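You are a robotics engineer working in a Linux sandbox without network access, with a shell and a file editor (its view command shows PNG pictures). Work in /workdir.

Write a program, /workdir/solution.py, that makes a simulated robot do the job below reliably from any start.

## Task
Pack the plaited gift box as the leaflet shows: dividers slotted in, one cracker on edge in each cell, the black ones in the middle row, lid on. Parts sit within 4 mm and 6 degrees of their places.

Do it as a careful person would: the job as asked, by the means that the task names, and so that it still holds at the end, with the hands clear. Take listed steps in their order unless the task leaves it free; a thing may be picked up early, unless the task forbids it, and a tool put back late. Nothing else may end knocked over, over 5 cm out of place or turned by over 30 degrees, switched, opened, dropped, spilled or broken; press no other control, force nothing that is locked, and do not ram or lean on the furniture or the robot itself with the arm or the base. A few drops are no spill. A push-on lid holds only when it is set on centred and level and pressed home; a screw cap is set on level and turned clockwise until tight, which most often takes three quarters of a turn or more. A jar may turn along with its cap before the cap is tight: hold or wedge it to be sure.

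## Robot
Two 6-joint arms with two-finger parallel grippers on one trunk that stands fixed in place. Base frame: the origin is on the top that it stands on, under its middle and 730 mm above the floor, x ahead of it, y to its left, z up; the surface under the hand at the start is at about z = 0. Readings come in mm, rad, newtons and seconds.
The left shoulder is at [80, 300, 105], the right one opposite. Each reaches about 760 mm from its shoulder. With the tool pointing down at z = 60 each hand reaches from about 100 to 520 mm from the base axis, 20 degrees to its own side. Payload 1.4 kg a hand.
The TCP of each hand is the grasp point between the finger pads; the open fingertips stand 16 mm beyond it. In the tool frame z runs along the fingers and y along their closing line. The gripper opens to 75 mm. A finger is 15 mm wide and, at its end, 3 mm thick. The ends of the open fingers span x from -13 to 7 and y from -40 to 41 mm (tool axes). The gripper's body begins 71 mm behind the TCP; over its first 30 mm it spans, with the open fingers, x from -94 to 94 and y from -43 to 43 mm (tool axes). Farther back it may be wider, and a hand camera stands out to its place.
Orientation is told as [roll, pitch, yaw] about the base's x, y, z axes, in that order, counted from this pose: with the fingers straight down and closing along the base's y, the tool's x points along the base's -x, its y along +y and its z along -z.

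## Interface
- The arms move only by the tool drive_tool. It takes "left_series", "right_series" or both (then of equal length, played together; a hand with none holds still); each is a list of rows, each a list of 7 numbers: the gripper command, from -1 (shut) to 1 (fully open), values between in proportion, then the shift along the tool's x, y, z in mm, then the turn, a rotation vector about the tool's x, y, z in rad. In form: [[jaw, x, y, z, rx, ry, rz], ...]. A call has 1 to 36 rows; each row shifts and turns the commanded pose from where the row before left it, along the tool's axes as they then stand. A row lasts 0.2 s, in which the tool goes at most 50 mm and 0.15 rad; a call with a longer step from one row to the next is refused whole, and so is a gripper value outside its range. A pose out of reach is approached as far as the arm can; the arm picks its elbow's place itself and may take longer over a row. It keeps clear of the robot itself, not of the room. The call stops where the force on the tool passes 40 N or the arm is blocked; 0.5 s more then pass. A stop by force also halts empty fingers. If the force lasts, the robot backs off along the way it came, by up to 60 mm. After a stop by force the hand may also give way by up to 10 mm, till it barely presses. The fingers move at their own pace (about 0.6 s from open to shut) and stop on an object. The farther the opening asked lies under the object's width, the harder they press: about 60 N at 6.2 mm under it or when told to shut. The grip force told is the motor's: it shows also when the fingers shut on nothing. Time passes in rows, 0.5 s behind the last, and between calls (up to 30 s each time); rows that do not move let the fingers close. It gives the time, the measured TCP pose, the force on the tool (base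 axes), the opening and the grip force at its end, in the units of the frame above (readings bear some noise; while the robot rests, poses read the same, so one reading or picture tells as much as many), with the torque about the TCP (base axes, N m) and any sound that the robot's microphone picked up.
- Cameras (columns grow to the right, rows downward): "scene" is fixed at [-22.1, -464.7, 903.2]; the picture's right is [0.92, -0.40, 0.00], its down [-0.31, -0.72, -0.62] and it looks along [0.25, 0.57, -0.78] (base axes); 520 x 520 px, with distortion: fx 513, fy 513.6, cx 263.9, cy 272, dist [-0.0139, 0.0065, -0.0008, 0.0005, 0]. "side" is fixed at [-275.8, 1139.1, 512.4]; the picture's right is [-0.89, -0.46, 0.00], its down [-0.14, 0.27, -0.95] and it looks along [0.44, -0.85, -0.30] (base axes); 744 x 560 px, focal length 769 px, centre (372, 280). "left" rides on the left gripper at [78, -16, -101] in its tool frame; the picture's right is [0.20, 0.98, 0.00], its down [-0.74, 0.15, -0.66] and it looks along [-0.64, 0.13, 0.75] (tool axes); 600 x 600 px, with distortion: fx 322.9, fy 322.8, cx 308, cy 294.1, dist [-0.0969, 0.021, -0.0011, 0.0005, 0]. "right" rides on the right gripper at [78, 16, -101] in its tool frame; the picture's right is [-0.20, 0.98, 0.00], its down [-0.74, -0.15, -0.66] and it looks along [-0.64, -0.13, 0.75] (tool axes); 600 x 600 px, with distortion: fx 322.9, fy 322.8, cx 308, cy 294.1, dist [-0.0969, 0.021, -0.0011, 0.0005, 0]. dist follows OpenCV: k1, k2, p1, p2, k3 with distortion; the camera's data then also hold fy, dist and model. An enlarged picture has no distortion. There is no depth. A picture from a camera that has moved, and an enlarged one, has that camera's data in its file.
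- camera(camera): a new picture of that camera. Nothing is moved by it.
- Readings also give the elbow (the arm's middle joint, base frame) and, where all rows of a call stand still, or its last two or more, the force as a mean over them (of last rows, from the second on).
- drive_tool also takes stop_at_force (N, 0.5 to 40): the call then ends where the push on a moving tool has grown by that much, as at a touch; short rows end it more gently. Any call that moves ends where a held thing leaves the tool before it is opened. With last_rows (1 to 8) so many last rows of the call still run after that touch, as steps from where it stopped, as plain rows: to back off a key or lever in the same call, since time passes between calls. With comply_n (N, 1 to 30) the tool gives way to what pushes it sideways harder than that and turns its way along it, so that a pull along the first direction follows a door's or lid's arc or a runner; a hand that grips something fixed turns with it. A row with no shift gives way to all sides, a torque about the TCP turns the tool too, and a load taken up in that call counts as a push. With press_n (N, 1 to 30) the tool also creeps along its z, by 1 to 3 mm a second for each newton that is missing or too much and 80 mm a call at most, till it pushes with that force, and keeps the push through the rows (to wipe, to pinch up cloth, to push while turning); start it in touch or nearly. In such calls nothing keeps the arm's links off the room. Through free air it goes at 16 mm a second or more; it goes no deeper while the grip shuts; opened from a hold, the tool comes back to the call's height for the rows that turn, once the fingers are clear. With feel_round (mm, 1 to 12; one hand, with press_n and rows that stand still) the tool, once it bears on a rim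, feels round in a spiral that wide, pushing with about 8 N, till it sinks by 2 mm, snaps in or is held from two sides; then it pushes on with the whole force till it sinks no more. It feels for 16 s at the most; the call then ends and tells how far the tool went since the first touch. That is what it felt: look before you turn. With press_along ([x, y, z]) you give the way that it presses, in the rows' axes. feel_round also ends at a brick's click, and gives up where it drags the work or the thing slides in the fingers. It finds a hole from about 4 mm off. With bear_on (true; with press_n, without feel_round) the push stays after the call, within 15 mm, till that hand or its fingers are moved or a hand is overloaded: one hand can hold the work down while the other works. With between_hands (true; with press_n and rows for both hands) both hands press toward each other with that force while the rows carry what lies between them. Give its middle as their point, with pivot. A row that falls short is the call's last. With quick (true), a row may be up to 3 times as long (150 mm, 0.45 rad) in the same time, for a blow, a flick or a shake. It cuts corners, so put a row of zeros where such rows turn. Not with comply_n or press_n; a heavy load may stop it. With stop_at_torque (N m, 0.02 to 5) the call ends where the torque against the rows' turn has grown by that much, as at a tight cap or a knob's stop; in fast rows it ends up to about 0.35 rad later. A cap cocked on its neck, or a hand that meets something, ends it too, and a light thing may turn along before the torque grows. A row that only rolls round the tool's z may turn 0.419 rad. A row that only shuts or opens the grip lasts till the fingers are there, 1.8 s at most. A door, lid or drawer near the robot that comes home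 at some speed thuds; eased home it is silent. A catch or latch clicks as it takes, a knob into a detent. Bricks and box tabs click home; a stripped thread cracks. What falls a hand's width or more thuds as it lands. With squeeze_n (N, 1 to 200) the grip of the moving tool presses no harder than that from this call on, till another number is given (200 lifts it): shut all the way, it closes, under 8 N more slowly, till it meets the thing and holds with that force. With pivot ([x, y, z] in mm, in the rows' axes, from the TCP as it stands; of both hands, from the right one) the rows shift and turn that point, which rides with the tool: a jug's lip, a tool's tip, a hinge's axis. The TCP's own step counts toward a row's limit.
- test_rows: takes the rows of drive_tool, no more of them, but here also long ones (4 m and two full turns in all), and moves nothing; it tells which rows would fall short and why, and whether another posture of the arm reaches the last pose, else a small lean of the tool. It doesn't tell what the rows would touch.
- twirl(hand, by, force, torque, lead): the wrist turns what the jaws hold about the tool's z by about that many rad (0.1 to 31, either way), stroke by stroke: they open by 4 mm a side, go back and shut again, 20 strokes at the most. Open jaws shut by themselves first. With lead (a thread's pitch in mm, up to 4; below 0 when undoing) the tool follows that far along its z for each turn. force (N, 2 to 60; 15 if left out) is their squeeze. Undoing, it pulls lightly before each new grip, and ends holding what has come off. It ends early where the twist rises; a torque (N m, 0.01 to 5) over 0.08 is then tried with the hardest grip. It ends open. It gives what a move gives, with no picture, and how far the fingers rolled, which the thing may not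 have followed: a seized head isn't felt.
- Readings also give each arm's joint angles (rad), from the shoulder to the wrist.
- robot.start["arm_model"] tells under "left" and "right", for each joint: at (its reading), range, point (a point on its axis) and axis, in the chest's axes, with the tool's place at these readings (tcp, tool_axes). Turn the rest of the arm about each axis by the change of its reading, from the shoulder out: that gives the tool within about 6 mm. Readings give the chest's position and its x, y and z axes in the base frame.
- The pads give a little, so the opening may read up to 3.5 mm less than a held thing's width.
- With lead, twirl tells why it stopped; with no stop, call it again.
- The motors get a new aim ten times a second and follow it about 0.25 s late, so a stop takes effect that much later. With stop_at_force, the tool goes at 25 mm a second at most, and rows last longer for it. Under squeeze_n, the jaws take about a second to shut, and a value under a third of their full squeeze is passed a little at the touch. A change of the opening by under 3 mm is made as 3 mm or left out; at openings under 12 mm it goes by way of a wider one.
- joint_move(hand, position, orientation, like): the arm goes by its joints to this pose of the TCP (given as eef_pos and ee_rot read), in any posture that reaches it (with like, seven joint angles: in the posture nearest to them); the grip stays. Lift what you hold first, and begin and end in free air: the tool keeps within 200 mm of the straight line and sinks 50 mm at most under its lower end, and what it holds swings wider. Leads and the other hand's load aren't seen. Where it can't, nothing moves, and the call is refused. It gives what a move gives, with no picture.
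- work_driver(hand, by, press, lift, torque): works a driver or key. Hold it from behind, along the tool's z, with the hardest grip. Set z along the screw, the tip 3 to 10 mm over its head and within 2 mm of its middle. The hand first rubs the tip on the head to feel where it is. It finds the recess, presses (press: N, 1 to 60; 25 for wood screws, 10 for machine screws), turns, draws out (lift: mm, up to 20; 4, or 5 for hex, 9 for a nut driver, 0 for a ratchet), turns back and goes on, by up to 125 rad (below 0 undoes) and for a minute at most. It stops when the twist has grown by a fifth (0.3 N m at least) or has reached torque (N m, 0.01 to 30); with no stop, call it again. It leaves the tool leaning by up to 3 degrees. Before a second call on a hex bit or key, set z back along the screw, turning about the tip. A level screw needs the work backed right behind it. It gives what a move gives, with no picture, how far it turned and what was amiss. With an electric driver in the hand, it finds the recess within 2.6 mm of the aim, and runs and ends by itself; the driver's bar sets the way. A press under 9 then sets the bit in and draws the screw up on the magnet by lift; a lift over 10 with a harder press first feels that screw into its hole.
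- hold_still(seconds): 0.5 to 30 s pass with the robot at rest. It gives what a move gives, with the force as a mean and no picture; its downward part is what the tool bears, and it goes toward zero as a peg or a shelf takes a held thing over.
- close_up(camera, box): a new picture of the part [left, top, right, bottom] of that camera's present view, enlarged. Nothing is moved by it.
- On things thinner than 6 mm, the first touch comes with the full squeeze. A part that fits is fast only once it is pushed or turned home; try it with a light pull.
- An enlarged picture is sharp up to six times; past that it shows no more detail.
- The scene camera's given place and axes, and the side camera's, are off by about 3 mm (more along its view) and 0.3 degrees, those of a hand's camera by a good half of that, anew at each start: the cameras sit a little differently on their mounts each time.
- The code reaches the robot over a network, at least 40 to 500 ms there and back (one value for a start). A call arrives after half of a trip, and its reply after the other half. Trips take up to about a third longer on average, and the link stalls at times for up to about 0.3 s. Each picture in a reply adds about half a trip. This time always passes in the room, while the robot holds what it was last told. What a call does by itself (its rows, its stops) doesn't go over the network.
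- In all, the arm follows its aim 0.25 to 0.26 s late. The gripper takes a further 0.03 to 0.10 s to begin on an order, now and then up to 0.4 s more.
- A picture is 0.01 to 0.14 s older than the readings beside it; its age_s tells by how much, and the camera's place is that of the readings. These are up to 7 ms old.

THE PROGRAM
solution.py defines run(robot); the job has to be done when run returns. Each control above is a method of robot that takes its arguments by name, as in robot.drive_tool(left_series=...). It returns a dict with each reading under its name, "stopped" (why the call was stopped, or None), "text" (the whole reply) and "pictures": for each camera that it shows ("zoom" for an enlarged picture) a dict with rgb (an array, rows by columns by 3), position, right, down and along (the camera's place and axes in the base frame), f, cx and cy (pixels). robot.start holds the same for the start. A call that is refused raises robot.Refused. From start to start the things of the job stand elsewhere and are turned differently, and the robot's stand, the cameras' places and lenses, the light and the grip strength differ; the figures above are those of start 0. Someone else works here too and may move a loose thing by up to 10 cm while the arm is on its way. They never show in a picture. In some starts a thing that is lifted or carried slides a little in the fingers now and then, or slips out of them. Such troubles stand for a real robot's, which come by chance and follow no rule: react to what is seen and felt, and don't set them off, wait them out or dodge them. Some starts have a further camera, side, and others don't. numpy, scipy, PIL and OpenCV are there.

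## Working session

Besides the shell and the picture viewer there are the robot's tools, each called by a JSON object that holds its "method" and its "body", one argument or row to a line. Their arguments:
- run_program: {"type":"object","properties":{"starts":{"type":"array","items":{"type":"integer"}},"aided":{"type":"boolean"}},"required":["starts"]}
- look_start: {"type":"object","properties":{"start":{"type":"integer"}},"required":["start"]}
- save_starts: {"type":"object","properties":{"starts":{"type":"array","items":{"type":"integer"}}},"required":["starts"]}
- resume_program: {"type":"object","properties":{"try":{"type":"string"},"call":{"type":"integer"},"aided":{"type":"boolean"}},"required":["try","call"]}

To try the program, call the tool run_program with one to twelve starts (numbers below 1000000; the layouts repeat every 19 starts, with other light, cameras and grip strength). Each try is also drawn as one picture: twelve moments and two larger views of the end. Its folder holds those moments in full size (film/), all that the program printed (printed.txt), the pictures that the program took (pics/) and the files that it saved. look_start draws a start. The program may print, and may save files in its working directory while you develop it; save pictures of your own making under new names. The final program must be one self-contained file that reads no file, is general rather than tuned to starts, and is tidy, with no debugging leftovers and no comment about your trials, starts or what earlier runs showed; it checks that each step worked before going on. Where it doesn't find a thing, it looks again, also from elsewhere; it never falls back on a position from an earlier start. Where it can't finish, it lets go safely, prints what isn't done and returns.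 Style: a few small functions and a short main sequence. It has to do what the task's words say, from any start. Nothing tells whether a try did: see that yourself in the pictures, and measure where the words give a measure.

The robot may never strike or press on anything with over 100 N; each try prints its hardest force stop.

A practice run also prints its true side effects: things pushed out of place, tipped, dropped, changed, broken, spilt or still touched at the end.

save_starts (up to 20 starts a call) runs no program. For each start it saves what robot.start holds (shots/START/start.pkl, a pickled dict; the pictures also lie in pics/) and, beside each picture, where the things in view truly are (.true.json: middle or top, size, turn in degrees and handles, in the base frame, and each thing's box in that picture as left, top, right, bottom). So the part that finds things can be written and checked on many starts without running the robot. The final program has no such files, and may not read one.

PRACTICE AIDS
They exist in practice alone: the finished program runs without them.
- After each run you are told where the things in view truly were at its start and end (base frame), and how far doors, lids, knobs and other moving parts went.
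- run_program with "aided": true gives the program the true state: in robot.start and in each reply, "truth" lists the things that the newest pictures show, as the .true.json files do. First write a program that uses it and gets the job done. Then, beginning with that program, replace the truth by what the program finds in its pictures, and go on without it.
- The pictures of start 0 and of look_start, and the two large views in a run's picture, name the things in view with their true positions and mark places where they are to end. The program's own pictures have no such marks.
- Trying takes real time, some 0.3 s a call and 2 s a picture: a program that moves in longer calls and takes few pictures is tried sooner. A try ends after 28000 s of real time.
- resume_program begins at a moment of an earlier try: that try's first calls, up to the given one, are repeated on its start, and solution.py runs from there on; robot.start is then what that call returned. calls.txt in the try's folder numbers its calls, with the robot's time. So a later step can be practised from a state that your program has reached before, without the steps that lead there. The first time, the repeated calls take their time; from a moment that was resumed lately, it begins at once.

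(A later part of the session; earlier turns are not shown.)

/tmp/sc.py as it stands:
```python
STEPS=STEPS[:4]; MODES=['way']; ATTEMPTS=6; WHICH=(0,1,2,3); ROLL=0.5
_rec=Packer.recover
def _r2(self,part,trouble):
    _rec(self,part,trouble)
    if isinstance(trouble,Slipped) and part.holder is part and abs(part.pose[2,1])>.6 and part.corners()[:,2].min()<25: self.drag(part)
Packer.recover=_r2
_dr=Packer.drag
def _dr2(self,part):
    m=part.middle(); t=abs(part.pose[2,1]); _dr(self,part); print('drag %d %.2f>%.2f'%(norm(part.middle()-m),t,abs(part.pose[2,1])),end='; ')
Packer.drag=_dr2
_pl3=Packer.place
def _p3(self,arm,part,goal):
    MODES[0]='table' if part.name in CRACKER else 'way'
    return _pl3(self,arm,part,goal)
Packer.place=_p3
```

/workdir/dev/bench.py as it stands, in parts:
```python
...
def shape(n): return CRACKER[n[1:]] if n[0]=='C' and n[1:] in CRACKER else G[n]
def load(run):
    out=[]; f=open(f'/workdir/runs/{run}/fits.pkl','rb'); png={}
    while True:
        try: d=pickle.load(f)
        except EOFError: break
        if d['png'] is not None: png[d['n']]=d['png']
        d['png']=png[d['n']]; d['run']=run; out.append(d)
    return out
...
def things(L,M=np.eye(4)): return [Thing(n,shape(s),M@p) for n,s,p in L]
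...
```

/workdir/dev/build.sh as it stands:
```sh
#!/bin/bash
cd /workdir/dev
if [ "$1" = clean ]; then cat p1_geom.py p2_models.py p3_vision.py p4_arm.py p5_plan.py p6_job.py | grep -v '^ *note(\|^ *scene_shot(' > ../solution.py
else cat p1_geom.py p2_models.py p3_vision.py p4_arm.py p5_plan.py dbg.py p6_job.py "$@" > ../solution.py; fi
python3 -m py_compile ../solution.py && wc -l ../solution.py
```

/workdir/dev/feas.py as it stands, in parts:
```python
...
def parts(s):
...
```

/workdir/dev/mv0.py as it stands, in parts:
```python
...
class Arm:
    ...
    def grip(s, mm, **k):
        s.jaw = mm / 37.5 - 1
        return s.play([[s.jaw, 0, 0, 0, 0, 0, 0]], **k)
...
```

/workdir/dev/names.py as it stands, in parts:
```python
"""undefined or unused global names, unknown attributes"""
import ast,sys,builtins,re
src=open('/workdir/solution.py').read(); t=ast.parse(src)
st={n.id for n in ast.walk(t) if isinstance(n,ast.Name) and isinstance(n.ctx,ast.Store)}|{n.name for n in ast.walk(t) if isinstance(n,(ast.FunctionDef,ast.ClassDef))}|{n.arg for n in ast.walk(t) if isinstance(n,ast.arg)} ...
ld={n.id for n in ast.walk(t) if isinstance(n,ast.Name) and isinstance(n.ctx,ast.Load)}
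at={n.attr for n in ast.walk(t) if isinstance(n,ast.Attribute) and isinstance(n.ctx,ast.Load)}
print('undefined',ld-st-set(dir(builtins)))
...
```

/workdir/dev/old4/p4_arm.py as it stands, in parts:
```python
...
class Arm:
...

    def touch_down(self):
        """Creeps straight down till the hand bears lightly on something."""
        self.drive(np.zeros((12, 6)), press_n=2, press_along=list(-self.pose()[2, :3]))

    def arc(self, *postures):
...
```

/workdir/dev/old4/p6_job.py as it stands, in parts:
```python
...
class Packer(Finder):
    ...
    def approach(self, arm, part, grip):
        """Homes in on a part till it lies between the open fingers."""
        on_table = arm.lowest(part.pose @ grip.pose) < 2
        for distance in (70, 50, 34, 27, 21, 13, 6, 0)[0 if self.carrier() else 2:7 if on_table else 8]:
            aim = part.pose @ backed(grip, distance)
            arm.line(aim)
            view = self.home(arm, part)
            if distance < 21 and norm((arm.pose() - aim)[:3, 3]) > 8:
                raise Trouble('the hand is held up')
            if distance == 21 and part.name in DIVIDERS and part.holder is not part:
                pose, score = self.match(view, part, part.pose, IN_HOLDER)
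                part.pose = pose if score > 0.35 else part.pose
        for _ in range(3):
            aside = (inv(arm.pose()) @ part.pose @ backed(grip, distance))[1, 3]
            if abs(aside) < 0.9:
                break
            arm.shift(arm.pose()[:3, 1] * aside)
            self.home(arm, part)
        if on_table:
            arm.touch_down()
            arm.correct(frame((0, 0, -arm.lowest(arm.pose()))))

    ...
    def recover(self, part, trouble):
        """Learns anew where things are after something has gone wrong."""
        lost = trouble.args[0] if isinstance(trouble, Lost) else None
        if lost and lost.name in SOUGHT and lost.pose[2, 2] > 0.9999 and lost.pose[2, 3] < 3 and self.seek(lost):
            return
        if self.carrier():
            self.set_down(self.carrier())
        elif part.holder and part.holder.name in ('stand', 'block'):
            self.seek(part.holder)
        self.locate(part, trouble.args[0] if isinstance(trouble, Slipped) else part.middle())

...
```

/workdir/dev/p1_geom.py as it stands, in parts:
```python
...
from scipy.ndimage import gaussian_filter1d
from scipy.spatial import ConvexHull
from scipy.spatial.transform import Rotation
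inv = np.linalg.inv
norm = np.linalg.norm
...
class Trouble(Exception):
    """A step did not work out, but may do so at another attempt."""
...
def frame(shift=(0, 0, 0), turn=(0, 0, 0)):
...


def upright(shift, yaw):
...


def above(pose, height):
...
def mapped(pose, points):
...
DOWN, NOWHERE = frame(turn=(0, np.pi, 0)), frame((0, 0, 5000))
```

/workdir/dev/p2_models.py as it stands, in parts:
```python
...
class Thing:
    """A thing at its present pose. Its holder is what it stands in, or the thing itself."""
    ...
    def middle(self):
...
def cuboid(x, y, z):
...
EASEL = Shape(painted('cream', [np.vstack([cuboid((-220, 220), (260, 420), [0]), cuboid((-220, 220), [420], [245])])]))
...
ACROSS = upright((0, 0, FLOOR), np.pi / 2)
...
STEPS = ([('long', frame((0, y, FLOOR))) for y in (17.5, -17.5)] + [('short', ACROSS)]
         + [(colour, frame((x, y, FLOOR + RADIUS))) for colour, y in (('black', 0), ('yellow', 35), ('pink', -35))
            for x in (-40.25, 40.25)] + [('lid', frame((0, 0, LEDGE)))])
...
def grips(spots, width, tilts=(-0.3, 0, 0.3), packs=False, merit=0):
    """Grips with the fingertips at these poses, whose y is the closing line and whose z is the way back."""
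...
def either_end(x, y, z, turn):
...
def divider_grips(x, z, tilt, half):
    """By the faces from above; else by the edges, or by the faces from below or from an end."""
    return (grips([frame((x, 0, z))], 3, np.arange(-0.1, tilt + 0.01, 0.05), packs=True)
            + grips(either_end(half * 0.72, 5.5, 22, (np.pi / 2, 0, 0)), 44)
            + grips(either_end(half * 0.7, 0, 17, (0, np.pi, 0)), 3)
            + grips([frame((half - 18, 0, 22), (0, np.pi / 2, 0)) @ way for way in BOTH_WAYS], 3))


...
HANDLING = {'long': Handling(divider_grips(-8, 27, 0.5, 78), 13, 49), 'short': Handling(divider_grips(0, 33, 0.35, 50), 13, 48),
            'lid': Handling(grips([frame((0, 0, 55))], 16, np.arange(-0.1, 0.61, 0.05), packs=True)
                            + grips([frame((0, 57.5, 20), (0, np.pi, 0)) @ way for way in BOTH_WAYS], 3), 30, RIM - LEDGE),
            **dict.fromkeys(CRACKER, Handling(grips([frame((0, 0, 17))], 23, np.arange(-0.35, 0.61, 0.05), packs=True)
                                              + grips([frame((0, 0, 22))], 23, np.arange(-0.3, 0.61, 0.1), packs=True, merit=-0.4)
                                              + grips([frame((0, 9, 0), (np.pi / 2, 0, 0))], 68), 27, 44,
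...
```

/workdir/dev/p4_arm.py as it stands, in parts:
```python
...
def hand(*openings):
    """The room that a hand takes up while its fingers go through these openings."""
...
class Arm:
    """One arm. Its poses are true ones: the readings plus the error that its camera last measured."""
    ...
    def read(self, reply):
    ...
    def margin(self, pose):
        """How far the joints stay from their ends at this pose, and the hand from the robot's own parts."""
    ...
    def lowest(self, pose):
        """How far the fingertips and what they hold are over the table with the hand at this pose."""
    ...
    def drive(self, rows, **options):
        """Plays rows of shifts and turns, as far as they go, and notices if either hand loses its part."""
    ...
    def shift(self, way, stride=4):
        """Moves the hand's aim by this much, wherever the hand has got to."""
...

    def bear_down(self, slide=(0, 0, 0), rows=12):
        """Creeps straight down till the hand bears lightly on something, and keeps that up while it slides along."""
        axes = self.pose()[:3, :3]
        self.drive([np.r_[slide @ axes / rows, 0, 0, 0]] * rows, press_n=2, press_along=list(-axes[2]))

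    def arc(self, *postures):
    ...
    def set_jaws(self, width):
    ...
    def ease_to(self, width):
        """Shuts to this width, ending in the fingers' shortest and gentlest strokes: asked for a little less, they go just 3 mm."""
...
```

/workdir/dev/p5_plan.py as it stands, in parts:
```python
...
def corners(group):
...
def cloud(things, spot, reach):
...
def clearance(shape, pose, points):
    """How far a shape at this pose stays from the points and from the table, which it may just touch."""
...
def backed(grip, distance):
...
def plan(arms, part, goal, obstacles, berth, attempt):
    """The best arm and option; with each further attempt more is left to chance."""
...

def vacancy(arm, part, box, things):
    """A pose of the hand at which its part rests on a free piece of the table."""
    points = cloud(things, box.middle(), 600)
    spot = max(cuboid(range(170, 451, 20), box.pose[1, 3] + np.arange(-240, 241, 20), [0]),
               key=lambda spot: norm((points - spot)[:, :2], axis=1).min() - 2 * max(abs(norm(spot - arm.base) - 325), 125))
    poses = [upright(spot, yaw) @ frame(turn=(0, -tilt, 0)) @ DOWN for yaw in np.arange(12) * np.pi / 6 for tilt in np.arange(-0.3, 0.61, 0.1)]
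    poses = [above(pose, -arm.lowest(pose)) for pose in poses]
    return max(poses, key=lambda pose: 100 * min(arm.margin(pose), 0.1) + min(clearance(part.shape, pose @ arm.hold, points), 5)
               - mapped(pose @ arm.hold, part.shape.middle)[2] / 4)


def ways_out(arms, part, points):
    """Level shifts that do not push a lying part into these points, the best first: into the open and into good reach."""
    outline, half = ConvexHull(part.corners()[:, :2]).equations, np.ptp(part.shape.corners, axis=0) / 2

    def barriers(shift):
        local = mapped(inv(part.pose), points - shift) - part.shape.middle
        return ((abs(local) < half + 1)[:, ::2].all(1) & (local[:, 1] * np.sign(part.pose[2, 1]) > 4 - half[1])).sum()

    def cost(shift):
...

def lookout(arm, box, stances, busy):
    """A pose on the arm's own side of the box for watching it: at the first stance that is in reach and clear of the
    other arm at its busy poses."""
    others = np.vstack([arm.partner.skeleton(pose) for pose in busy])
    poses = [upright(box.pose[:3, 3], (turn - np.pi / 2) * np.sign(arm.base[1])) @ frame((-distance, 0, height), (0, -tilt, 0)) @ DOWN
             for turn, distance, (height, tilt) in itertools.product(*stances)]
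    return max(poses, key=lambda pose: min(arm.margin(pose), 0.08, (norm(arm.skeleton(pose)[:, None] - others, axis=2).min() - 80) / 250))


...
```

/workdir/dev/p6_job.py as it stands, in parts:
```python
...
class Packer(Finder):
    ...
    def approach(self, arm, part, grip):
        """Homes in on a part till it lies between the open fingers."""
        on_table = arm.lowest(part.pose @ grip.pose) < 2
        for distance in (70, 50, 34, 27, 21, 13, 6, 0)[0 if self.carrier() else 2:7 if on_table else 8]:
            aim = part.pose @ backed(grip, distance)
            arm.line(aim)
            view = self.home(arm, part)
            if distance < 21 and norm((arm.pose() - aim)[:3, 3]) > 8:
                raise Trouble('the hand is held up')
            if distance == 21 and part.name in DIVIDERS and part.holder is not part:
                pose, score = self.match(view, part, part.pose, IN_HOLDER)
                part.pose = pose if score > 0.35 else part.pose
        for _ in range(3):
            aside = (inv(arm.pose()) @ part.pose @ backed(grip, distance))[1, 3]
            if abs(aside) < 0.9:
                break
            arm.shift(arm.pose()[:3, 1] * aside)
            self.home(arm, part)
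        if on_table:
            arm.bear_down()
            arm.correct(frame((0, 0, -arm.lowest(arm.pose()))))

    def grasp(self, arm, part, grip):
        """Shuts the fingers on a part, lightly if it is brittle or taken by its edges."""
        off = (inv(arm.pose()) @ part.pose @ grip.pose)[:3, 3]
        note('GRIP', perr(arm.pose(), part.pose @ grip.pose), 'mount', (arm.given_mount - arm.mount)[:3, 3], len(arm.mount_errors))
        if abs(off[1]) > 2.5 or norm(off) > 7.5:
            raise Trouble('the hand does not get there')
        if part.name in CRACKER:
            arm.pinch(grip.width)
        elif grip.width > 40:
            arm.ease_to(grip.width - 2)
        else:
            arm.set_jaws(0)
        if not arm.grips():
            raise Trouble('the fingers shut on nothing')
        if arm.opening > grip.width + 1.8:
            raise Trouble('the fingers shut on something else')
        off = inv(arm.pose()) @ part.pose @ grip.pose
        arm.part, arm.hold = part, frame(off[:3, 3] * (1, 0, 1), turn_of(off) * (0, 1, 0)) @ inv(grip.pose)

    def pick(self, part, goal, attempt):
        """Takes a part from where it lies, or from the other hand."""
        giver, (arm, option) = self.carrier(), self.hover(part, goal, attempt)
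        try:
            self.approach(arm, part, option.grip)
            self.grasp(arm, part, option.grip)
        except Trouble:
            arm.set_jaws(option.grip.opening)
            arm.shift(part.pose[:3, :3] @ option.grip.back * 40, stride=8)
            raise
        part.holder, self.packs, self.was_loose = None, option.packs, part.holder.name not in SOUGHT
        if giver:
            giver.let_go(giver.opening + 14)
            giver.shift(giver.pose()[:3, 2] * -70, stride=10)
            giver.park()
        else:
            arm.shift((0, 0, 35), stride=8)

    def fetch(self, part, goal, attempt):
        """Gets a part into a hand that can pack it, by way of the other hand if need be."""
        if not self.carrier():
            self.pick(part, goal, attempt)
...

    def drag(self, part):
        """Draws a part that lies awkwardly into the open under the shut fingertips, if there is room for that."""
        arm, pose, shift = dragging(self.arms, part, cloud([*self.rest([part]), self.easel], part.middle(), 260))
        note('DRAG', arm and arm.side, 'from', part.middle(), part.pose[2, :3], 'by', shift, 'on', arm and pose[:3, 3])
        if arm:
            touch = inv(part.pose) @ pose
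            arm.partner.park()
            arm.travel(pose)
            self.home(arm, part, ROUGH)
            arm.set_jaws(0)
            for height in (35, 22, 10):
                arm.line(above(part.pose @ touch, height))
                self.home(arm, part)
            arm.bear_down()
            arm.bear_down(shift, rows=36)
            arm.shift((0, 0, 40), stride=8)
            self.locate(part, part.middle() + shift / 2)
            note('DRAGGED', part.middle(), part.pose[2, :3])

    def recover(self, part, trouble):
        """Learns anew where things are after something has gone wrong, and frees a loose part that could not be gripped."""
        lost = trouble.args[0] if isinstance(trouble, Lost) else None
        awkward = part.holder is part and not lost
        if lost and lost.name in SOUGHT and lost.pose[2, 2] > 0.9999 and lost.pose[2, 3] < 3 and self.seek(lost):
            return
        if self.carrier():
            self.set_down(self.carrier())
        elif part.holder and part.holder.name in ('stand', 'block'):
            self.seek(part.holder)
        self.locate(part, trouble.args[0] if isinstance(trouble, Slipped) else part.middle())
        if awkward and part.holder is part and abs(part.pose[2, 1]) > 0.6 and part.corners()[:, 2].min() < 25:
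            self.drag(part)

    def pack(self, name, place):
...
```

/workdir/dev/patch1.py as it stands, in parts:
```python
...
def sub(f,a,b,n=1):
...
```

```bash
cd /workdir/dev; mkdir -p old5; cp p?_*.py old5/; cat > /tmp/p.py <<'E'
from patch1 import sub
s=open('p5_plan.py').read()
a=s.index('def vacancy('); b=s.index('def lookout(')
s=s[:a]+'''def vacancy(arm, part, box, things):
    """A pose of the hand at which its part rests on a free piece of the table."""
    taken = KDTree(cloud(things, box.middle(), 600)[:, :2])
    spot = max(cuboid(range(170, 451, 20), box.pose[1, 3] + np.arange(-240, 241, 20), [0]),
               key=lambda spot: taken.query(spot[:2])[0] - 2 * max(abs(norm(spot - arm.base) - 325), 125))

    def resting(yaw, tilt):
        pose = upright((0, 0, 0), yaw) @ frame(turn=(0, -tilt, 0)) @ DOWN
        pose = frame(spot - mapped(pose @ arm.hold, part.shape.middle)) @ pose
        return above(pose, -arm.lowest(pose))

    def merit(pose):
        surface = mapped(pose @ arm.hold, part.shape.cloud)
        return 100 * min(arm.margin(pose), 0.1) + min(taken.query(surface[:, :2])[0].min(), 20) / 3 - surface[:, 2].mean() / 4

    return max((resting(yaw, tilt) for yaw in np.arange(12) * np.pi / 6 for tilt in np.arange(-0.3, 0.61, 0.1)), key=merit)


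'''+s[b:]
open('p5_plan.py','w').write(s)
sub('p1_geom.py','from scipy.spatial import ConvexHull','from scipy.spatial import ConvexHull, KDTree')
s=open('p6_job.py').read()
a=s.index('    def drag('); b=s.index('    def recover(')
open('p6_job.py','w').write(s[:a]+s[b:])
sub('p6_job.py','gone wrong, and frees a loose part that could not be gripped."""','gone wrong."""')
sub('p6_job.py',"        awkward = part.holder is part and not lost\n","")
sub('p6_job.py',"""        if awkward and part.holder is part and abs(part.pose[2, 1]) > 0.6 and part.corners()[:, 2].min() < 25:
            self.drag(part)
""","")
sub('p4_arm.py','''    def bear_down(self, slide=(0, 0, 0), rows=12):
        """Creeps straight down till the hand bears lightly on something, and keeps that up while it slides along."""
        axes = self.pose()[:3, :3]
        self.drive([np.r_[slide @ axes / rows, 0, 0, 0]] * rows, press_n=2, press_along=list(-axes[2]))
''','''    def touch_down(self):
        """Creeps straight down till the hand bears lightly on something."""
        self.drive(np.zeros((12, 6)), press_n=2, press_along=list(-self.pose()[2, :3]))
''')
s=open('p6_job.py').read().replace('arm.bear_down()','arm.touch_down()'); open('p6_job.py','w').write(s)
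sub('p2_models.py','''    """By the faces from above; else by the edges, or by the faces from below or from an end."""
''','''    """By the faces from above; else by the edges, square or aslant, or by the faces from below or from an end."""
''')
sub('p2_models.py','''            + grips(either_end(half * 0.72, 5.5, 22, (np.pi / 2, 0, 0)), 44)
''','''            + grips(either_end(half * 0.72, 5.5, 22, (np.pi / 2, 0, 0)), 44)
            + grips([spot @ frame((0, 0, -14)) for slant in (-0.45, 0.45)
                     for spot in either_end(half * 0.72, 0, 22, (np.pi / 2 + slant, 0, 0))], 42, merit=-0.5)
''')
sub('p6_job.py','''            arm.ease_to(grip.width - 2)
''','''            arm.ease_to(grip.width - 2)
            for _ in range(14):
                if arm.squeeze < 3:
                    arm.set_jaws(arm.opening - 2.4)
''')
sub('p6_job.py','''            arm.shift((0, 0, 35), stride=8)

''','''            arm.shift((0, 0, 35), stride=8)
        if option.grip.width > 40 and arm.opening < option.grip.width - 7:
            raise Trouble('it has turned in the fingers')

''')
E
PYTHONPATH=. python3 /tmp/p.py; ./build.sh; python3 names.py
cat > t_slant.py <<'E'
from bench import *
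import glob,re
class R: start=pickle.load(open('/workdir/shots/0/start.pkl','rb'))
arms=[Arm(R,s) for s in('left','right')]
seen=[]
for run in sorted(glob.glob('/workdir/runs/06[34]_*')):
    f=open(run+'/finds.pkl','rb'); sharp=[l for l in open(run+'/log.txt') if l.startswith(('FOUND','SHARP'))]; k=-1; idx=[i for i,l in enumerate(sharp) if l.startswith('FOUND')]
    while True:
        try: d=pickle.load(f)
        except EOFError: break
        k+=1; nxt=sharp[idx[k]+1] if idx[k]+1<len(sharp) else ''
        if not(nxt.startswith('SHARP') and 'true-est' in nxt): continue
        v=[float(x) for x in re.findall(r'-?\d+\.\d*',nxt.split(']',1)[1].split('true')[0])]
        part=things([d['part']])[0]; m=part.middle(); zr=np.array(v[3:6])
        if not .5<abs(zr[1])<.97 or any(r==run and norm(m-x)<25 for r,x in seen): continue
        seen.append((run,m))
        # use the sharpened middle and slant
        z=zr/norm(zr)*np.sign(zr[1]*part.pose[2,1]); z[2]=abs(z[2])*np.sign(part.pose[2,2]); z[0]=abs(z[0])*np.sign(part.pose[2,0]); ax=np.cross(z,part.pose[2,:3]); 
        part.pose=part.pose@frame(turn=ax); part.pose[:3,3]+=v[:3]-part.middle()
        oth=things([o for o in d['others'] if o[1]])+[Thing('e',EASEL,d['box'])]; t0=time.time()
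        try: arm,op=plan(arms,part,d['box']@ACROSS if part.name=='short' else d['box']@STEPS[0][1],oth,4,1)
        except Trouble: print(run[-12:],part.name,zr,'NONE'); continue
        P=part.pose@op.grip.pose
        print(run[-12:],part.name,m.round(),zr,arm.side,'w',op.grip.width,op.grip.opening,'back',part.pose[:3,:3]@op.grip.back,'clear %.1f'%clearance(hand(op.grip.opening,op.grip.width),part.pose@backed(op.grip,5),cloud(oth,m,200)),'low %.1f'%arm.lowest(P),'margin %.2f'%arm.margin(P),'%.0fs'%(time.time()-t0))
E
PYTHONPATH=.:$PYTHONPATH python3 t_slant.py
```

```text
1563 ../solution.py
undefined set()
unknown attrs {'args'}
063_start209 long [465. 187.   8.] [ 0.   0.9 -0.4] left w 42 62 back [-0.02  0.03  1.  ] clear 1.8 low -5.7 margin 0.53 1s
063_start211 long [450.  -7.  24.] [0.  0.9 0.4] right w 42 62 back [-0.03 -0.    1.  ] clear 10.8 low 8.4 margin 0.09 1s
063_start211 short [386.  -8.  15.] [-0.   0.9  0.3] right w 44 55.5 back [-0.32 -0.02  0.95] clear 0.3 low 3.4 margin 0.62 1s
063_start213 short [378. 150.  12.] [-0.   0.8 -0.5] left w 42 53.5 back [-0.1  -0.03  0.99] clear -3.4 low -3.8 margin 0.69 1s
063_start215 long [ 450. -206.   17.] [0.1 0.9 0.4] right w 44 64 back [ 0.3  -0.29  0.91] clear 5.7 low 5.6 margin 0.26 1s
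063_start216 short [344.  27.  12.] [-0.  -0.9  0.5] right w 42 53.5 back [0.04 0.04 1.  ] clear 2.6 low -2.9 margin 0.33 1s
063_start222 long [339. -53.  35.] [ 0.4 -0.6 -0.7] right w 44 55.5 back [-0.73 -0.34  0.6 ] clear -4.1 low 42.9 margin 0.83 1s
063_start222 short [372.  12.  14.] [-0.1 -0.9  0.4] right w 42 53.5 back [-0.05  0.09  0.99] clear 1.7 low -2.6 margin 0.51 1s
064_start209 short [373. 227.  11.] [-0.1  0.9 -0.3] left w 44 64 back [-0.33 -0.01  0.94] clear 6.0 low 4.3 margin 0.77 1s
064_start211 long [452.  -4.  18.] [-0.  -0.9  0.4] right w 42 62 back [-0.03 -0.    1.  ] clear 1.2 low 6.0 margin 0.55 1s
064_start222 short [370.  17.  13.] [ 0.1 -0.9 -0.3] right w 42 53.5 back [-0.15  0.07  0.99] clear -0.3 low -7.0 margin 0.64 1s
064_start225 long [332.  58.  12.] [-0.   0.9  0.5] left w 42 62 back [0.06 0.   1.  ] clear 3.1 low -1.2 margin 0.53 1s
064_start226 long [431. 160.  25.] [ 0.  -0.9  0.4] left w 42 62 back [-0.03  0.01  1.  ] clear 12.1 low 10.4 margin 0.45 1s
064_start226 long [394. 122.  12.] [ 0.1 -0.9 -0.3] right w 44 64 back [-0.22 -0.25  0.94] clear 8.9 low 7.3 margin 0.41 1s
064_start226 short [390. 153.  21.] [-0.  -0.9  0.3] left w 42 62 back [0.11 0.07 0.99] clear 1.4 low 1.3 margin 0.31 1s
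064_start228 short [361. 214.  11.] [ 0.  -0.9 -0.3] left w 44 55.5 back [-0.31  0.06  0.95] clear 4.3 low 0.1 margin 0.40 1s
```

```bash
cd /workdir/dev
echo "STEPS=STEPS[:3]; MODES=['way']; ATTEMPTS=6; WHICH=(0,1,2,3); ROLL=0.35" > /tmp/sc.py; ./build.sh x_drop.py /tmp/sc.py; python3 names.py
cat > /tmp/v.py <<'E'
from bench import *
from feas import parts,arms
box,T=parts(0); arm=arms[0]; part=[t for t in T if t.name=='long'][0]; T.remove(part)
for g in (HANDLING['long'].grips[0],[g for g in HANDLING['long'].grips if g.width==44][2],[g for g in HANDLING['long'].grips if g.width==42][2]):
    arm.part,arm.hold=part,inv(g.pose); t0=time.time(); P=vacancy(arm,part,box,T+[box,Thing('e',EASEL,box.pose)]); print(P[:3,3],mapped(P@arm.hold,part.shape.middle),arm.margin(P),arm.lowest(P),time.time()-t0)
E
PYTHONPATH=.:$PYTHONPATH python3 /tmp/v.py
```

```text
1582 ../solution.py
undefined set()
unknown attrs {'args'}
[443.16 106.05  43.07] [450. 110.  22.] 0.14387171493132667 0.0 0.2682201862335205
[392.34 110.    16.  ] [450.  110.    5.5] 0.4439975388515893 0.0 0.28597187995910645
[392.34 110.    16.  ] [450. 110.  14.] 0.4439975388515893 0.0 0.2867419719696045
```

{"method": "run_program", "body": {
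  "starts": [209,211,213,216,222,225,226,229,231],
  "aided": true
}}

```text
start 209: the program ran to its end; ended at 1059 s after 537 calls; force stops 0; side effects: none; picture: runs/065_start209/film.png
truly, at the start (base frame, mm): plaited lid middle [433.0, -148.0, 36.0], turned -78.0 degrees; long cream divider middle [449.0, 294.0, 27.0], turned -95.0 degrees; long cream divider middle [487.0, 290.0, 27.0], turned -95.0 degrees; short brown divider middle [411.0, 297.0, 27.0], turned -95.0 degrees; black fried cracker middle [149.0, 237.0, 38.0], turned -73.0 degrees; yellow fried cracker middle [202.0, 254.0, 38.0], turned -73.0 degrees; pink fried cracker middle [255.0, 271.0, 38.0], turned -73.0 degrees; pink fried cracker middle [134.0, -159.0, 38.0], turned -60.0 degrees; black fried cracker middle [183.0, -131.0, 38.0], turned -60.0 degrees; yellow fried cracker middle [231.0, -102.0, 38.0], turned -60.0 degrees; slotted block middle [449.0, 294.0, 9.0], turned -95.0 degrees; orange crank wheel middle [308.0, 445.0, 23.0], turned -90.0 degrees; cooling stand middle [202.0, 254.0, 17.0], turned -73.0 degrees; clear lid middle [445.0, 490.0, 13.0], turned -90.0 degrees; plaited gift box middle [290.0, 70.0, 32.0], turned -90.0 degrees; cooling stand middle [183.0, -131.0, 17.0], turned -60.0 degrees
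truly, at the end (base frame, mm): plaited lid middle [433.0, -148.0, 36.0], turned -78.0 degrees; long cream divider middle [306.0, 72.0, 32.0], turned -90.0 degrees; long cream divider middle [272.0, 72.0, 32.0], turned -90.0 degrees; short brown divider middle [289.0, 72.0, 32.0], turned 0.0 degrees; black fried cracker middle [149.0, 237.0, 38.0], turned -73.0 degrees; yellow fried cracker middle [202.0, 254.0, 38.0], turned -73.0 degrees; pink fried cracker middle [255.0, 271.0, 38.0], turned -73.0 degrees; pink fried cracker middle [134.0, -159.0, 38.0], turned -60.0 degrees; black fried cracker middle [183.0, -131.0, 38.0], turned -60.0 degrees; yellow fried cracker middle [231.0, -102.0, 38.0], turned -60.0 degrees
long slip@413,220,143; long ok.
long slip@420,188,141; long it has turned in the fingers; long ok.
short slip@392,205,146; short slip@358,188,22; short ok.

start 211: the program ran to its end; ended at 2692 s after 1111 calls; force stops 0; side effects: none; picture: runs/065_start211/film.png
truly, at the start (base frame, mm): plaited lid middle [457.0, -212.0, 36.0], turned -92.0 degrees; long cream divider middle [461.0, 15.0, 27.0], turned -84.0 degrees; long cream divider middle [499.0, 19.0, 27.0], turned -84.0 degrees; short brown divider middle [423.0, 11.0, 27.0], turned -84.0 degrees; black fried cracker middle [239.0, 162.0, 38.0], turned -104.0 degrees; yellow fried cracker middle [293.0, 148.0, 38.0], turned -104.0 degrees; pink fried cracker middle [348.0, 135.0, 38.0], turned -104.0 degrees; pink fried cracker middle [225.0, -293.0, 38.0], turned -71.0 degrees; black fried cracker middle [278.0, -276.0, 38.0], turned -71.0 degrees; yellow fried cracker middle [332.0, -258.0, 38.0], turned -71.0 degrees; clear lid middle [445.0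, 340.0, 13.0], turned -90.0 degrees; orange crank wheel middle [308.0, 295.0, 23.0], turned -90.0 degrees; white gear middle [320.0, 390.0, 6.0], turned -90.0 degrees; cooling stand middle [278.0, -276.0, 17.0], turned -71.0 degrees; brass bush middle [235.0, 320.0, 5.0], turned -90.0 degrees; cooling stand middle [293.0, 148.0, 17.0], turned -104.0 degrees
truly, at the end (base frame, mm): plaited lid middle [457.0, -212.0, 36.0], turned -92.0 degrees; long cream divider middle [447.0, -13.0, 19.0], turned -84.0 degrees; long cream divider middle [353.0, -80.0, 41.0], turned -90.0 degrees; short brown divider middle [289.0, -80.0, 32.0], turned 0.0 degrees; black fried cracker middle [239.0, 162.0, 38.0], turned -104.0 degrees; yellow fried cracker middle [293.0, 148.0, 38.0], turned -104.0 degrees; pink fried cracker middle [348.0, 135.0, 38.0], turned -104.0 degrees; pink fried cracker middle [225.0, -293.0, 38.0], turned -71.0 degrees; black fried cracker middle [278.0, -276.0, 38.0], turned -71.0 degrees; yellow fried cracker middle [332.0, -258.0, 38.0], turned -71.0 degrees
long slip@370,-40,131; long the hand does not get there; long no hand can get at it; long the fingers shut on nothing; long the fingers shut on nothing; long the fingers shut on nothing; long FAILED the fingers shut on nothing
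long slip@307,-61,131; long the hand does not get there; long the hand is held up; long the hand is held up; long the fingers shut on nothing; long the long cannot be seen where expected; long FAILED the long cannot be seen where expected
short the fingers shut on something else; short the fingers shut on something else; short the fingers shut on something else; short the fingers shut on something else; short slip@367,-10,142; short ok.

start 213: the program ran to its end; ended at 1546 s after 653 calls; force stops 0; side effects: none; picture: runs/065_start213/film.png
truly, at the start (base frame, mm): plaited lid middle [468.0, -190.0, 36.0], turned -91.0 degrees; long cream divider middle [449.0, 171.0, 27.0], turned -76.0 degrees; long cream divider middle [486.0, 180.0, 27.0], turned -76.0 degrees; short brown divider middle [412.0, 162.0, 27.0], turned -76.0 degrees; black fried cracker middle [146.0, 217.0, 38.0], turned -103.0 degrees; yellow fried cracker middle [201.0, 205.0, 38.0], turned -103.0 degrees; pink fried cracker middle [256.0, 192.0, 38.0], turned -103.0 degrees; pink fried cracker middle [249.0, -229.0, 38.0], turned -71.0 degrees; black fried cracker middle [302.0, -211.0, 38.0], turned -71.0 degrees; yellow fried cracker middle [355.0, -193.0, 38.0], turned -71.0 degrees; orange crank wheel middle [308.0, 395.0, 23.0], turned -90.0 degrees; cooling stand middle [302.0, -211.0, 17.0], turned -71.0 degrees; slotted block middle [449.0, 171.0, 9.0], turned -76.0 degrees; clear lid middle [445.0, 440.0, 13.0], turned -90.0 degrees; brass bush middle [235.0, 420.0, 5.0], turned -90.0 degrees; white gear middle [320.0, 490.0, 6.0], turned -90.0 degrees
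truly, at the end (base frame, mm): plaited lid middle [468.0, -190.0, 36.0], turned -91.0 degrees; long cream divider middle [301.0, 20.0, 32.0], turned -90.0 degrees; long cream divider middle [274.0, 20.0, 32.0], turned 90.0 degrees; short brown divider middle [390.0, 135.0, 11.0], turned -75.0 degrees; black fried cracker middle [146.0, 217.0, 38.0], turned -103.0 degrees; yellow fried cracker middle [201.0, 205.0, 38.0], turned -103.0 degrees; pink fried cracker middle [256.0, 192.0, 38.0], turned -103.0 degrees; pink fried cracker middle [249.0, -229.0, 38.0], turned -71.0 degrees; black fried cracker middle [302.0, -211.0, 38.0], turned -71.0 degrees; yellow fried cracker middle [355.0, -193.0, 38.0], turned -71.0 degrees
long slip@299,30,129; long no hand can get at it; long no hand can get at it; long the hand is held up; long the fingers shut on nothing; long the fingers shut on nothing; long FAILED the fingers shut on nothing
long slip@409,107,138; long ok.
short slip@391,151,145; short slip@359,170,32; short the hand is held up; short the hand is held up; short the hand is held up; short the hand is held up; short FAILED the hand is held up

start 216: the program ran to its end; ended at 1423 s after 776 calls; force stops 0; side effects: none; picture: runs/065_start216/film.png
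truly, at the start (base frame, mm): plaited lid middle [461.0, -299.0, 36.0], turned -87.0 degrees; long cream divider middle [441.0, 134.0, 27.0], turned -79.0 degrees; long cream divider middle [478.0, 141.0, 27.0], turned -79.0 degrees; short brown divider middle [404.0, 127.0, 27.0], turned -79.0 degrees; black fried cracker middle [182.0, 162.0, 38.0], turned -96.0 degrees; yellow fried cracker middle [237.0, 156.0, 38.0], turned -96.0 degrees; pink fried cracker middle [293.0, 150.0, 38.0], turned -96.0 degrees; pink fried cracker middle [233.0, -325.0, 38.0], turned -57.0 degrees; black fried cracker middle [280.0, -294.0, 38.0], turned -57.0 degrees; yellow fried cracker middle [327.0, -263.0, 38.0], turned -57.0 degrees; clear lid middle [445.0, 340.0, 13.0], turned -90.0 degrees; orange crank wheel middle [308.0, 295.0, 23.0], turned -90.0 degrees; cooling stand middle [280.0, -294.0, 17.0], turned -57.0 degrees; white gear middle [320.0, 390.0, 6.0], turned -90.0 degrees; brass bush middle [235.0, 320.0, 5.0], turned -90.0 degrees; slotted block middle [441.0, 134.0, 9.0], turned -79.0 degrees
truly, at the end (base frame, mm): plaited lid middle [461.0, -299.0, 36.0], turned -87.0 degrees; long cream divider middle [309.0, -80.0, 32.0], turned 90.0 degrees; long cream divider middle [274.0, -81.0, 32.0], turned 90.0 degrees; short brown divider middle [291.0, -80.0, 32.0], turned -180.0 degrees; black fried cracker middle [182.0, 162.0, 38.0], turned -96.0 degrees; yellow fried cracker middle [237.0, 156.0, 38.0], turned -96.0 degrees; pink fried cracker middle [293.0, 150.0, 38.0], turned -96.0 degrees; pink fried cracker middle [233.0, -325.0, 38.0], turned -57.0 degrees; black fried cracker middle [280.0, -294.0, 38.0], turned -57.0 degrees; yellow fried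 cracker middle [327.0, -263.0, 38.0], turned -57.0 degrees
long slip@332,-44,141; long ok.
long slip@389,19,140; long the hand does not get there; long ok.
short slip@337,14,150; short it does not go in; short ok.

start 222: the program ran to its end; ended at 2010 s after 1030 calls; force stops 0; side effects: none; picture: runs/065_start222/film.png
truly, at the start (base frame, mm): plaited lid middle [453.0, -162.0, 36.0], turned -99.0 degrees; long cream divider middle [444.0, 61.0, 27.0], turned -94.0 degrees; long cream divider middle [482.0, 58.0, 27.0], turned -94.0 degrees; short brown divider middle [406.0, 64.0, 27.0], turned -94.0 degrees; black fried cracker middle [225.0, 144.0, 38.0], turned -95.0 degrees; yellow fried cracker middle [281.0, 139.0, 38.0], turned -95.0 degrees; pink fried cracker middle [337.0, 135.0, 38.0], turned -95.0 degrees; pink fried cracker middle [202.0, -291.0, 38.0], turned -121.0 degrees; black fried cracker middle [250.0, -320.0, 38.0], turned -121.0 degrees; yellow fried cracker middle [298.0, -349.0, 38.0], turned -121.0 degrees; clear lid middle [445.0, 340.0, 13.0], turned -90.0 degrees; orange crank wheel middle [308.0, 295.0, 23.0], turned -90.0 degrees; white gear middle [320.0, 390.0, 6.0], turned -90.0 degrees; cooling stand middle [250.0, -320.0, 17.0], turned -121.0 degrees; brass bush middle [235.0, 320.0, 5.0], turned -90.0 degrees; red rubber pad middle [245.0, 395.0, 5.0], turned -90.0 degrees
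truly, at the end (base frame, mm): plaited lid middle [451.0, -119.0, 36.0], turned -98.0 degrees; long cream divider middle [308.0, -80.0, 32.0], turned -90.0 degrees; long cream divider middle [414.0, -289.0, 22.0], turned 151.0 degrees; short brown divider middle [438.0, -193.0, 50.0], turned 164.0 degrees; black fried cracker middle [225.0, 144.0, 38.0], turned -95.0 degrees; yellow fried cracker middle [281.0, 139.0, 38.0], turned -95.0 degrees; pink fried cracker middle [337.0, 135.0, 38.0], turned -95.0 degrees; pink fried cracker middle [202.0, -291.0, 38.0], turned -121.0 degrees; black fried cracker middle [250.0, -320.0, 38.0], turned -121.0 degrees; yellow fried cracker middle [298.0, -349.0, 38.0], turned -121.0 degrees
long slip@320,-68,116; long it does not go in; long ok.
long slip@279,-70,135; long slip@390,20,70; long it has turned in the fingers; long the long cannot be seen where expected; long the fingers shut on nothing; long the fingers shut on nothing; long FAILED the fingers shut on nothing
short the fingers shut on nothing; short slip@405,-155,151; short the fingers shut on nothing; short the short cannot be seen where expected; short slip@411,-170,79; short the fingers shut on nothing; short FAILED the fingers shut on nothing

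start 225: the program ran to its end; ended at 680 s after 356 calls; force stops 0; side effects: none; picture: runs/065_start225/film.png
truly, at the start (base frame, mm): plaited lid middle [420.0, -230.0, 36.0], turned -90.0 degrees; long cream divider middle [385.0, 186.0, 27.0], turned -93.0 degrees; long cream divider middle [423.0, 184.0, 27.0], turned -93.0 degrees; short brown divider middle [347.0, 188.0, 27.0], turned -93.0 degrees; black fried cracker middle [172.0, 220.0, 38.0], turned -112.0 degrees; yellow fried cracker middle [224.0, 199.0, 38.0], turned -112.0 degrees; pink fried cracker middle [276.0, 178.0, 38.0], turned -112.0 degrees; pink fried cracker middle [206.0, -266.0, 38.0], turned -70.0 degrees; black fried cracker middle [258.0, -247.0, 38.0], turned -70.0 degrees; yellow fried cracker middle [311.0, -227.0, 38.0], turned -70.0 degrees; clear lid middle [395.0, 390.0, 13.0], turned -90.0 degrees; slotted block middle [385.0, 186.0, 9.0], turned -93.0 degrees; cooling stand middle [258.0, -247.0, 17.0], turned -70.0 degrees; orange crank wheel middle [258.0, 345.0, 23.0], turned -90.0 degrees; white gear middle [270.0, 440.0, 6.0], turned -90.0 degrees; cooling stand middle [224.0, 199.0, 17.0], turned -112.0 degrees
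truly, at the end (base frame, mm): plaited lid middle [420.0, -230.0, 36.0], turned -90.0 degrees; long cream divider middle [259.0, -32.0, 32.0], turned -90.0 degrees; long cream divider middle [224.0, -32.0, 32.0], turned -90.0 degrees; short brown divider middle [242.0, -32.0, 32.0], turned 0.0 degrees; black fried cracker middle [172.0, 220.0, 39.0], turned -112.0 degrees; yellow fried cracker middle [224.0, 199.0, 39.0], turned -112.0 degrees; pink fried cracker middle [276.0, 178.0, 39.0], turned -112.0 degrees; pink fried cracker middle [206.0, -266.0, 38.0], turned -70.0 degrees; black fried cracker middle [258.0, -247.0, 38.0], turned -70.0 degrees; yellow fried cracker middle [311.0, -227.0, 38.0], turned -70.0 degrees
long slip@262,-16,129; long ok.
long slip@303,33,136; long ok.
short slip@323,148,146; short ok.

start 226: the program ran to its end; ended at 962 s after 517 calls; force stops 0; side effects: none; picture: runs/065_start226/film.png
truly, at the start (base frame, mm): plaited lid middle [441.0, -96.0, 36.0], turned -96.0 degrees; long cream divider middle [449.0, 204.0, 27.0], turned -99.0 degrees; long cream divider middle [486.0, 199.0, 27.0], turned -99.0 degrees; short brown divider middle [411.0, 210.0, 27.0], turned -99.0 degrees; black fried cracker middle [180.0, 247.0, 38.0], turned -93.0 degrees; yellow fried cracker middle [236.0, 244.0, 38.0], turned -93.0 degrees; pink fried cracker middle [292.0, 241.0, 38.0], turned -93.0 degrees; pink fried cracker middle [173.0, -175.0, 38.0], turned -93.0 degrees; black fried cracker middle [228.0, -178.0, 38.0], turned -93.0 degrees; yellow fried cracker middle [284.0, -181.0, 38.0], turned -93.0 degrees; slotted block middle [449.0, 204.0, 9.0], turned -99.0 degrees; orange crank wheel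 middle [308.0, 395.0, 23.0], turned -90.0 degrees; clear lid middle [445.0, 440.0, 13.0], turned -90.0 degrees; cooling stand middle [236.0, 244.0, 17.0], turned -93.0 degrees; brass bush middle [235.0, 420.0, 5.0], turned -90.0 degrees; cooling stand middle [228.0, -178.0, 17.0], turned -93.0 degrees
truly, at the end (base frame, mm): plaited lid middle [441.0, -96.0, 36.0], turned -96.0 degrees; long cream divider middle [306.0, 19.0, 32.0], turned 90.0 degrees; long cream divider middle [271.0, 19.0, 32.0], turned 90.0 degrees; short brown divider middle [288.0, 19.0, 32.0], turned 0.0 degrees; black fried cracker middle [180.0, 247.0, 38.0], turned -93.0 degrees; yellow fried cracker middle [236.0, 244.0, 38.0], turned -93.0 degrees; pink fried cracker middle [292.0, 241.0, 38.0], turned -93.0 degrees; pink fried cracker middle [173.0, -175.0, 38.0], turned -93.0 degrees; black fried cracker middle [228.0, -178.0, 38.0], turned -93.0 degrees; yellow fried cracker middle [284.0, -181.0, 38.0], turned -93.0 degrees
long slip@433,163,142; long the fingers cannot be seen where expected; long ok.
long slip@349,60,140; long ok.
short slip@355,132,146; short ok.

start 229: the program ran to its end; ended at 1192 s after 509 calls; force stops 0; side effects: none; picture: runs/065_start229/film.png
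truly, at the start (base frame, mm): plaited lid middle [448.0, -90.0, 36.0], turned -80.0 degrees; long cream divider middle [439.0, 143.0, 27.0], turned -94.0 degrees; long cream divider middle [477.0, 141.0, 27.0], turned -94.0 degrees; short brown divider middle [401.0, 145.0, 27.0], turned -94.0 degrees; black fried cracker middle [176.0, 124.0, 38.0], turned -53.0 degrees; yellow fried cracker middle [221.0, 158.0, 38.0], turned -53.0 degrees; pink fried cracker middle [266.0, 191.0, 38.0], turned -53.0 degrees; pink fried cracker middle [190.0, -185.0, 38.0], turned -116.0 degrees; black fried cracker middle [240.0, -210.0, 38.0], turned -116.0 degrees; yellow fried cracker middle [290.0, -235.0, 38.0], turned -116.0 degrees; orange crank wheel middle [308.0, 345.0, 23.0], turned -90.0 degrees; clear lid middle [445.0, 390.0, 13.0], turned -90.0 degrees; slotted block middle [439.0, 143.0, 9.0], turned -94.0 degrees; white gear middle [320.0, 440.0, 6.0], turned -90.0 degrees; cooling stand middle [240.0, -210.0, 17.0], turned -116.0 degrees; brass bush middle [235.0, 370.0, 5.0], turned -90.0 degrees
truly, at the end (base frame, mm): plaited lid middle [448.0, -90.0, 36.0], turned -80.0 degrees; long cream divider middle [338.0, 129.0, 5.0], turned -65.0 degrees; long cream divider middle [272.0, -30.0, 32.0], turned -90.0 degrees; short brown divider middle [289.0, -30.0, 32.0], turned 0.0 degrees; black fried cracker middle [169.0, 124.0, 39.0], turned -55.0 degrees; yellow fried cracker middle [212.0, 155.0, 39.0], turned -55.0 degrees; pink fried cracker middle [258.0, 187.0, 39.0], turned -55.0 degrees; pink fried cracker middle [190.0, -185.0, 38.0], turned -116.0 degrees; black fried cracker middle [240.0, -210.0, 38.0], turned -116.0 degrees; yellow fried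 cracker middle [290.0, -235.0, 38.0], turned -116.0 degrees
long slip@351,21,139; long the fingers shut on something else; long the fingers shut on something else; long it has turned in the fingers; long no hand can get at it; long no hand can get at it; long FAILED no hand can get at it
long slip@271,-18,128; long ok.
short slip@386,129,147; short the hand is held up; short ok.

start 231: the program ran to its end; ended at 3518 s after 1946 calls; force stops 0; side effects: none; picture: runs/065_start231/film.png
truly, at the start (base frame, mm): plaited lid middle [450.0, -299.0, 36.0], turned 100.0 degrees; long cream divider middle [464.0, 75.0, 27.0], turned -98.0 degrees; long cream divider middle [501.0, 70.0, 27.0], turned -98.0 degrees; short brown divider middle [426.0, 80.0, 27.0], turned -98.0 degrees; black fried cracker middle [134.0, 79.0, 38.0], turned -60.0 degrees; yellow fried cracker middle [183.0, 106.0, 38.0], turned -60.0 degrees; pink fried cracker middle [231.0, 134.0, 38.0], turned -60.0 degrees; pink fried cracker middle [198.0, -308.0, 38.0], turned -110.0 degrees; black fried cracker middle [251.0, -327.0, 38.0], turned -110.0 degrees; yellow fried cracker middle [304.0, -346.0, 38.0], turned -110.0 degrees; clear lid middle [445.0, 340.0, 13.0], turned -90.0 degrees; orange crank wheel middle [308.0, 295.0, 23.0], turned -90.0 degrees; white gear middle [320.0, 390.0, 6.0], turned -90.0 degrees; cooling stand middle [251.0, -327.0, 17.0], turned -110.0 degrees; brass bush middle [235.0, 320.0, 5.0], turned -90.0 degrees; red rubber pad middle [245.0, 395.0, 5.0], turned -90.0 degrees
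truly, at the end (base frame, mm): plaited lid middle [450.0, -299.0, 36.0], turned 100.0 degrees; long cream divider middle [306.0, -79.0, 32.0], turned 90.0 degrees; long cream divider middle [266.0, -70.0, 36.0], turned -90.0 degrees; short brown divider middle [458.0, -122.0, 22.0], turned -180.0 degrees; black fried cracker middle [134.0, 79.0, 38.0], turned -60.0 degrees; yellow fried cracker middle [183.0, 106.0, 38.0], turned -60.0 degrees; pink fried cracker middle [231.0, 134.0, 38.0], turned -60.0 degrees; pink fried cracker middle [198.0, -308.0, 38.0], turned -110.0 degrees; black fried cracker middle [251.0, -327.0, 38.0], turned -110.0 degrees; yellow fried cracker middle [304.0, -346.0, 38.0], turned -110.0 degrees
long slip@351,-23,140; long the hand is held up; long the hand is held up; long the fingers shut on nothing; long it does not go in; long ok.
long slip@267,-47,132; long the fingers shut on nothing; long the fingers shut on nothing; long the fingers shut on nothing; long the fingers shut on nothing; long the fingers shut on nothing; long FAILED the fingers shut on nothing
short slip@404,72,144; short it does not go in; short the short cannot be seen where expected; short slip@409,209,40; short it does not go in; short it does not go in; short FAILED it does not go in
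```

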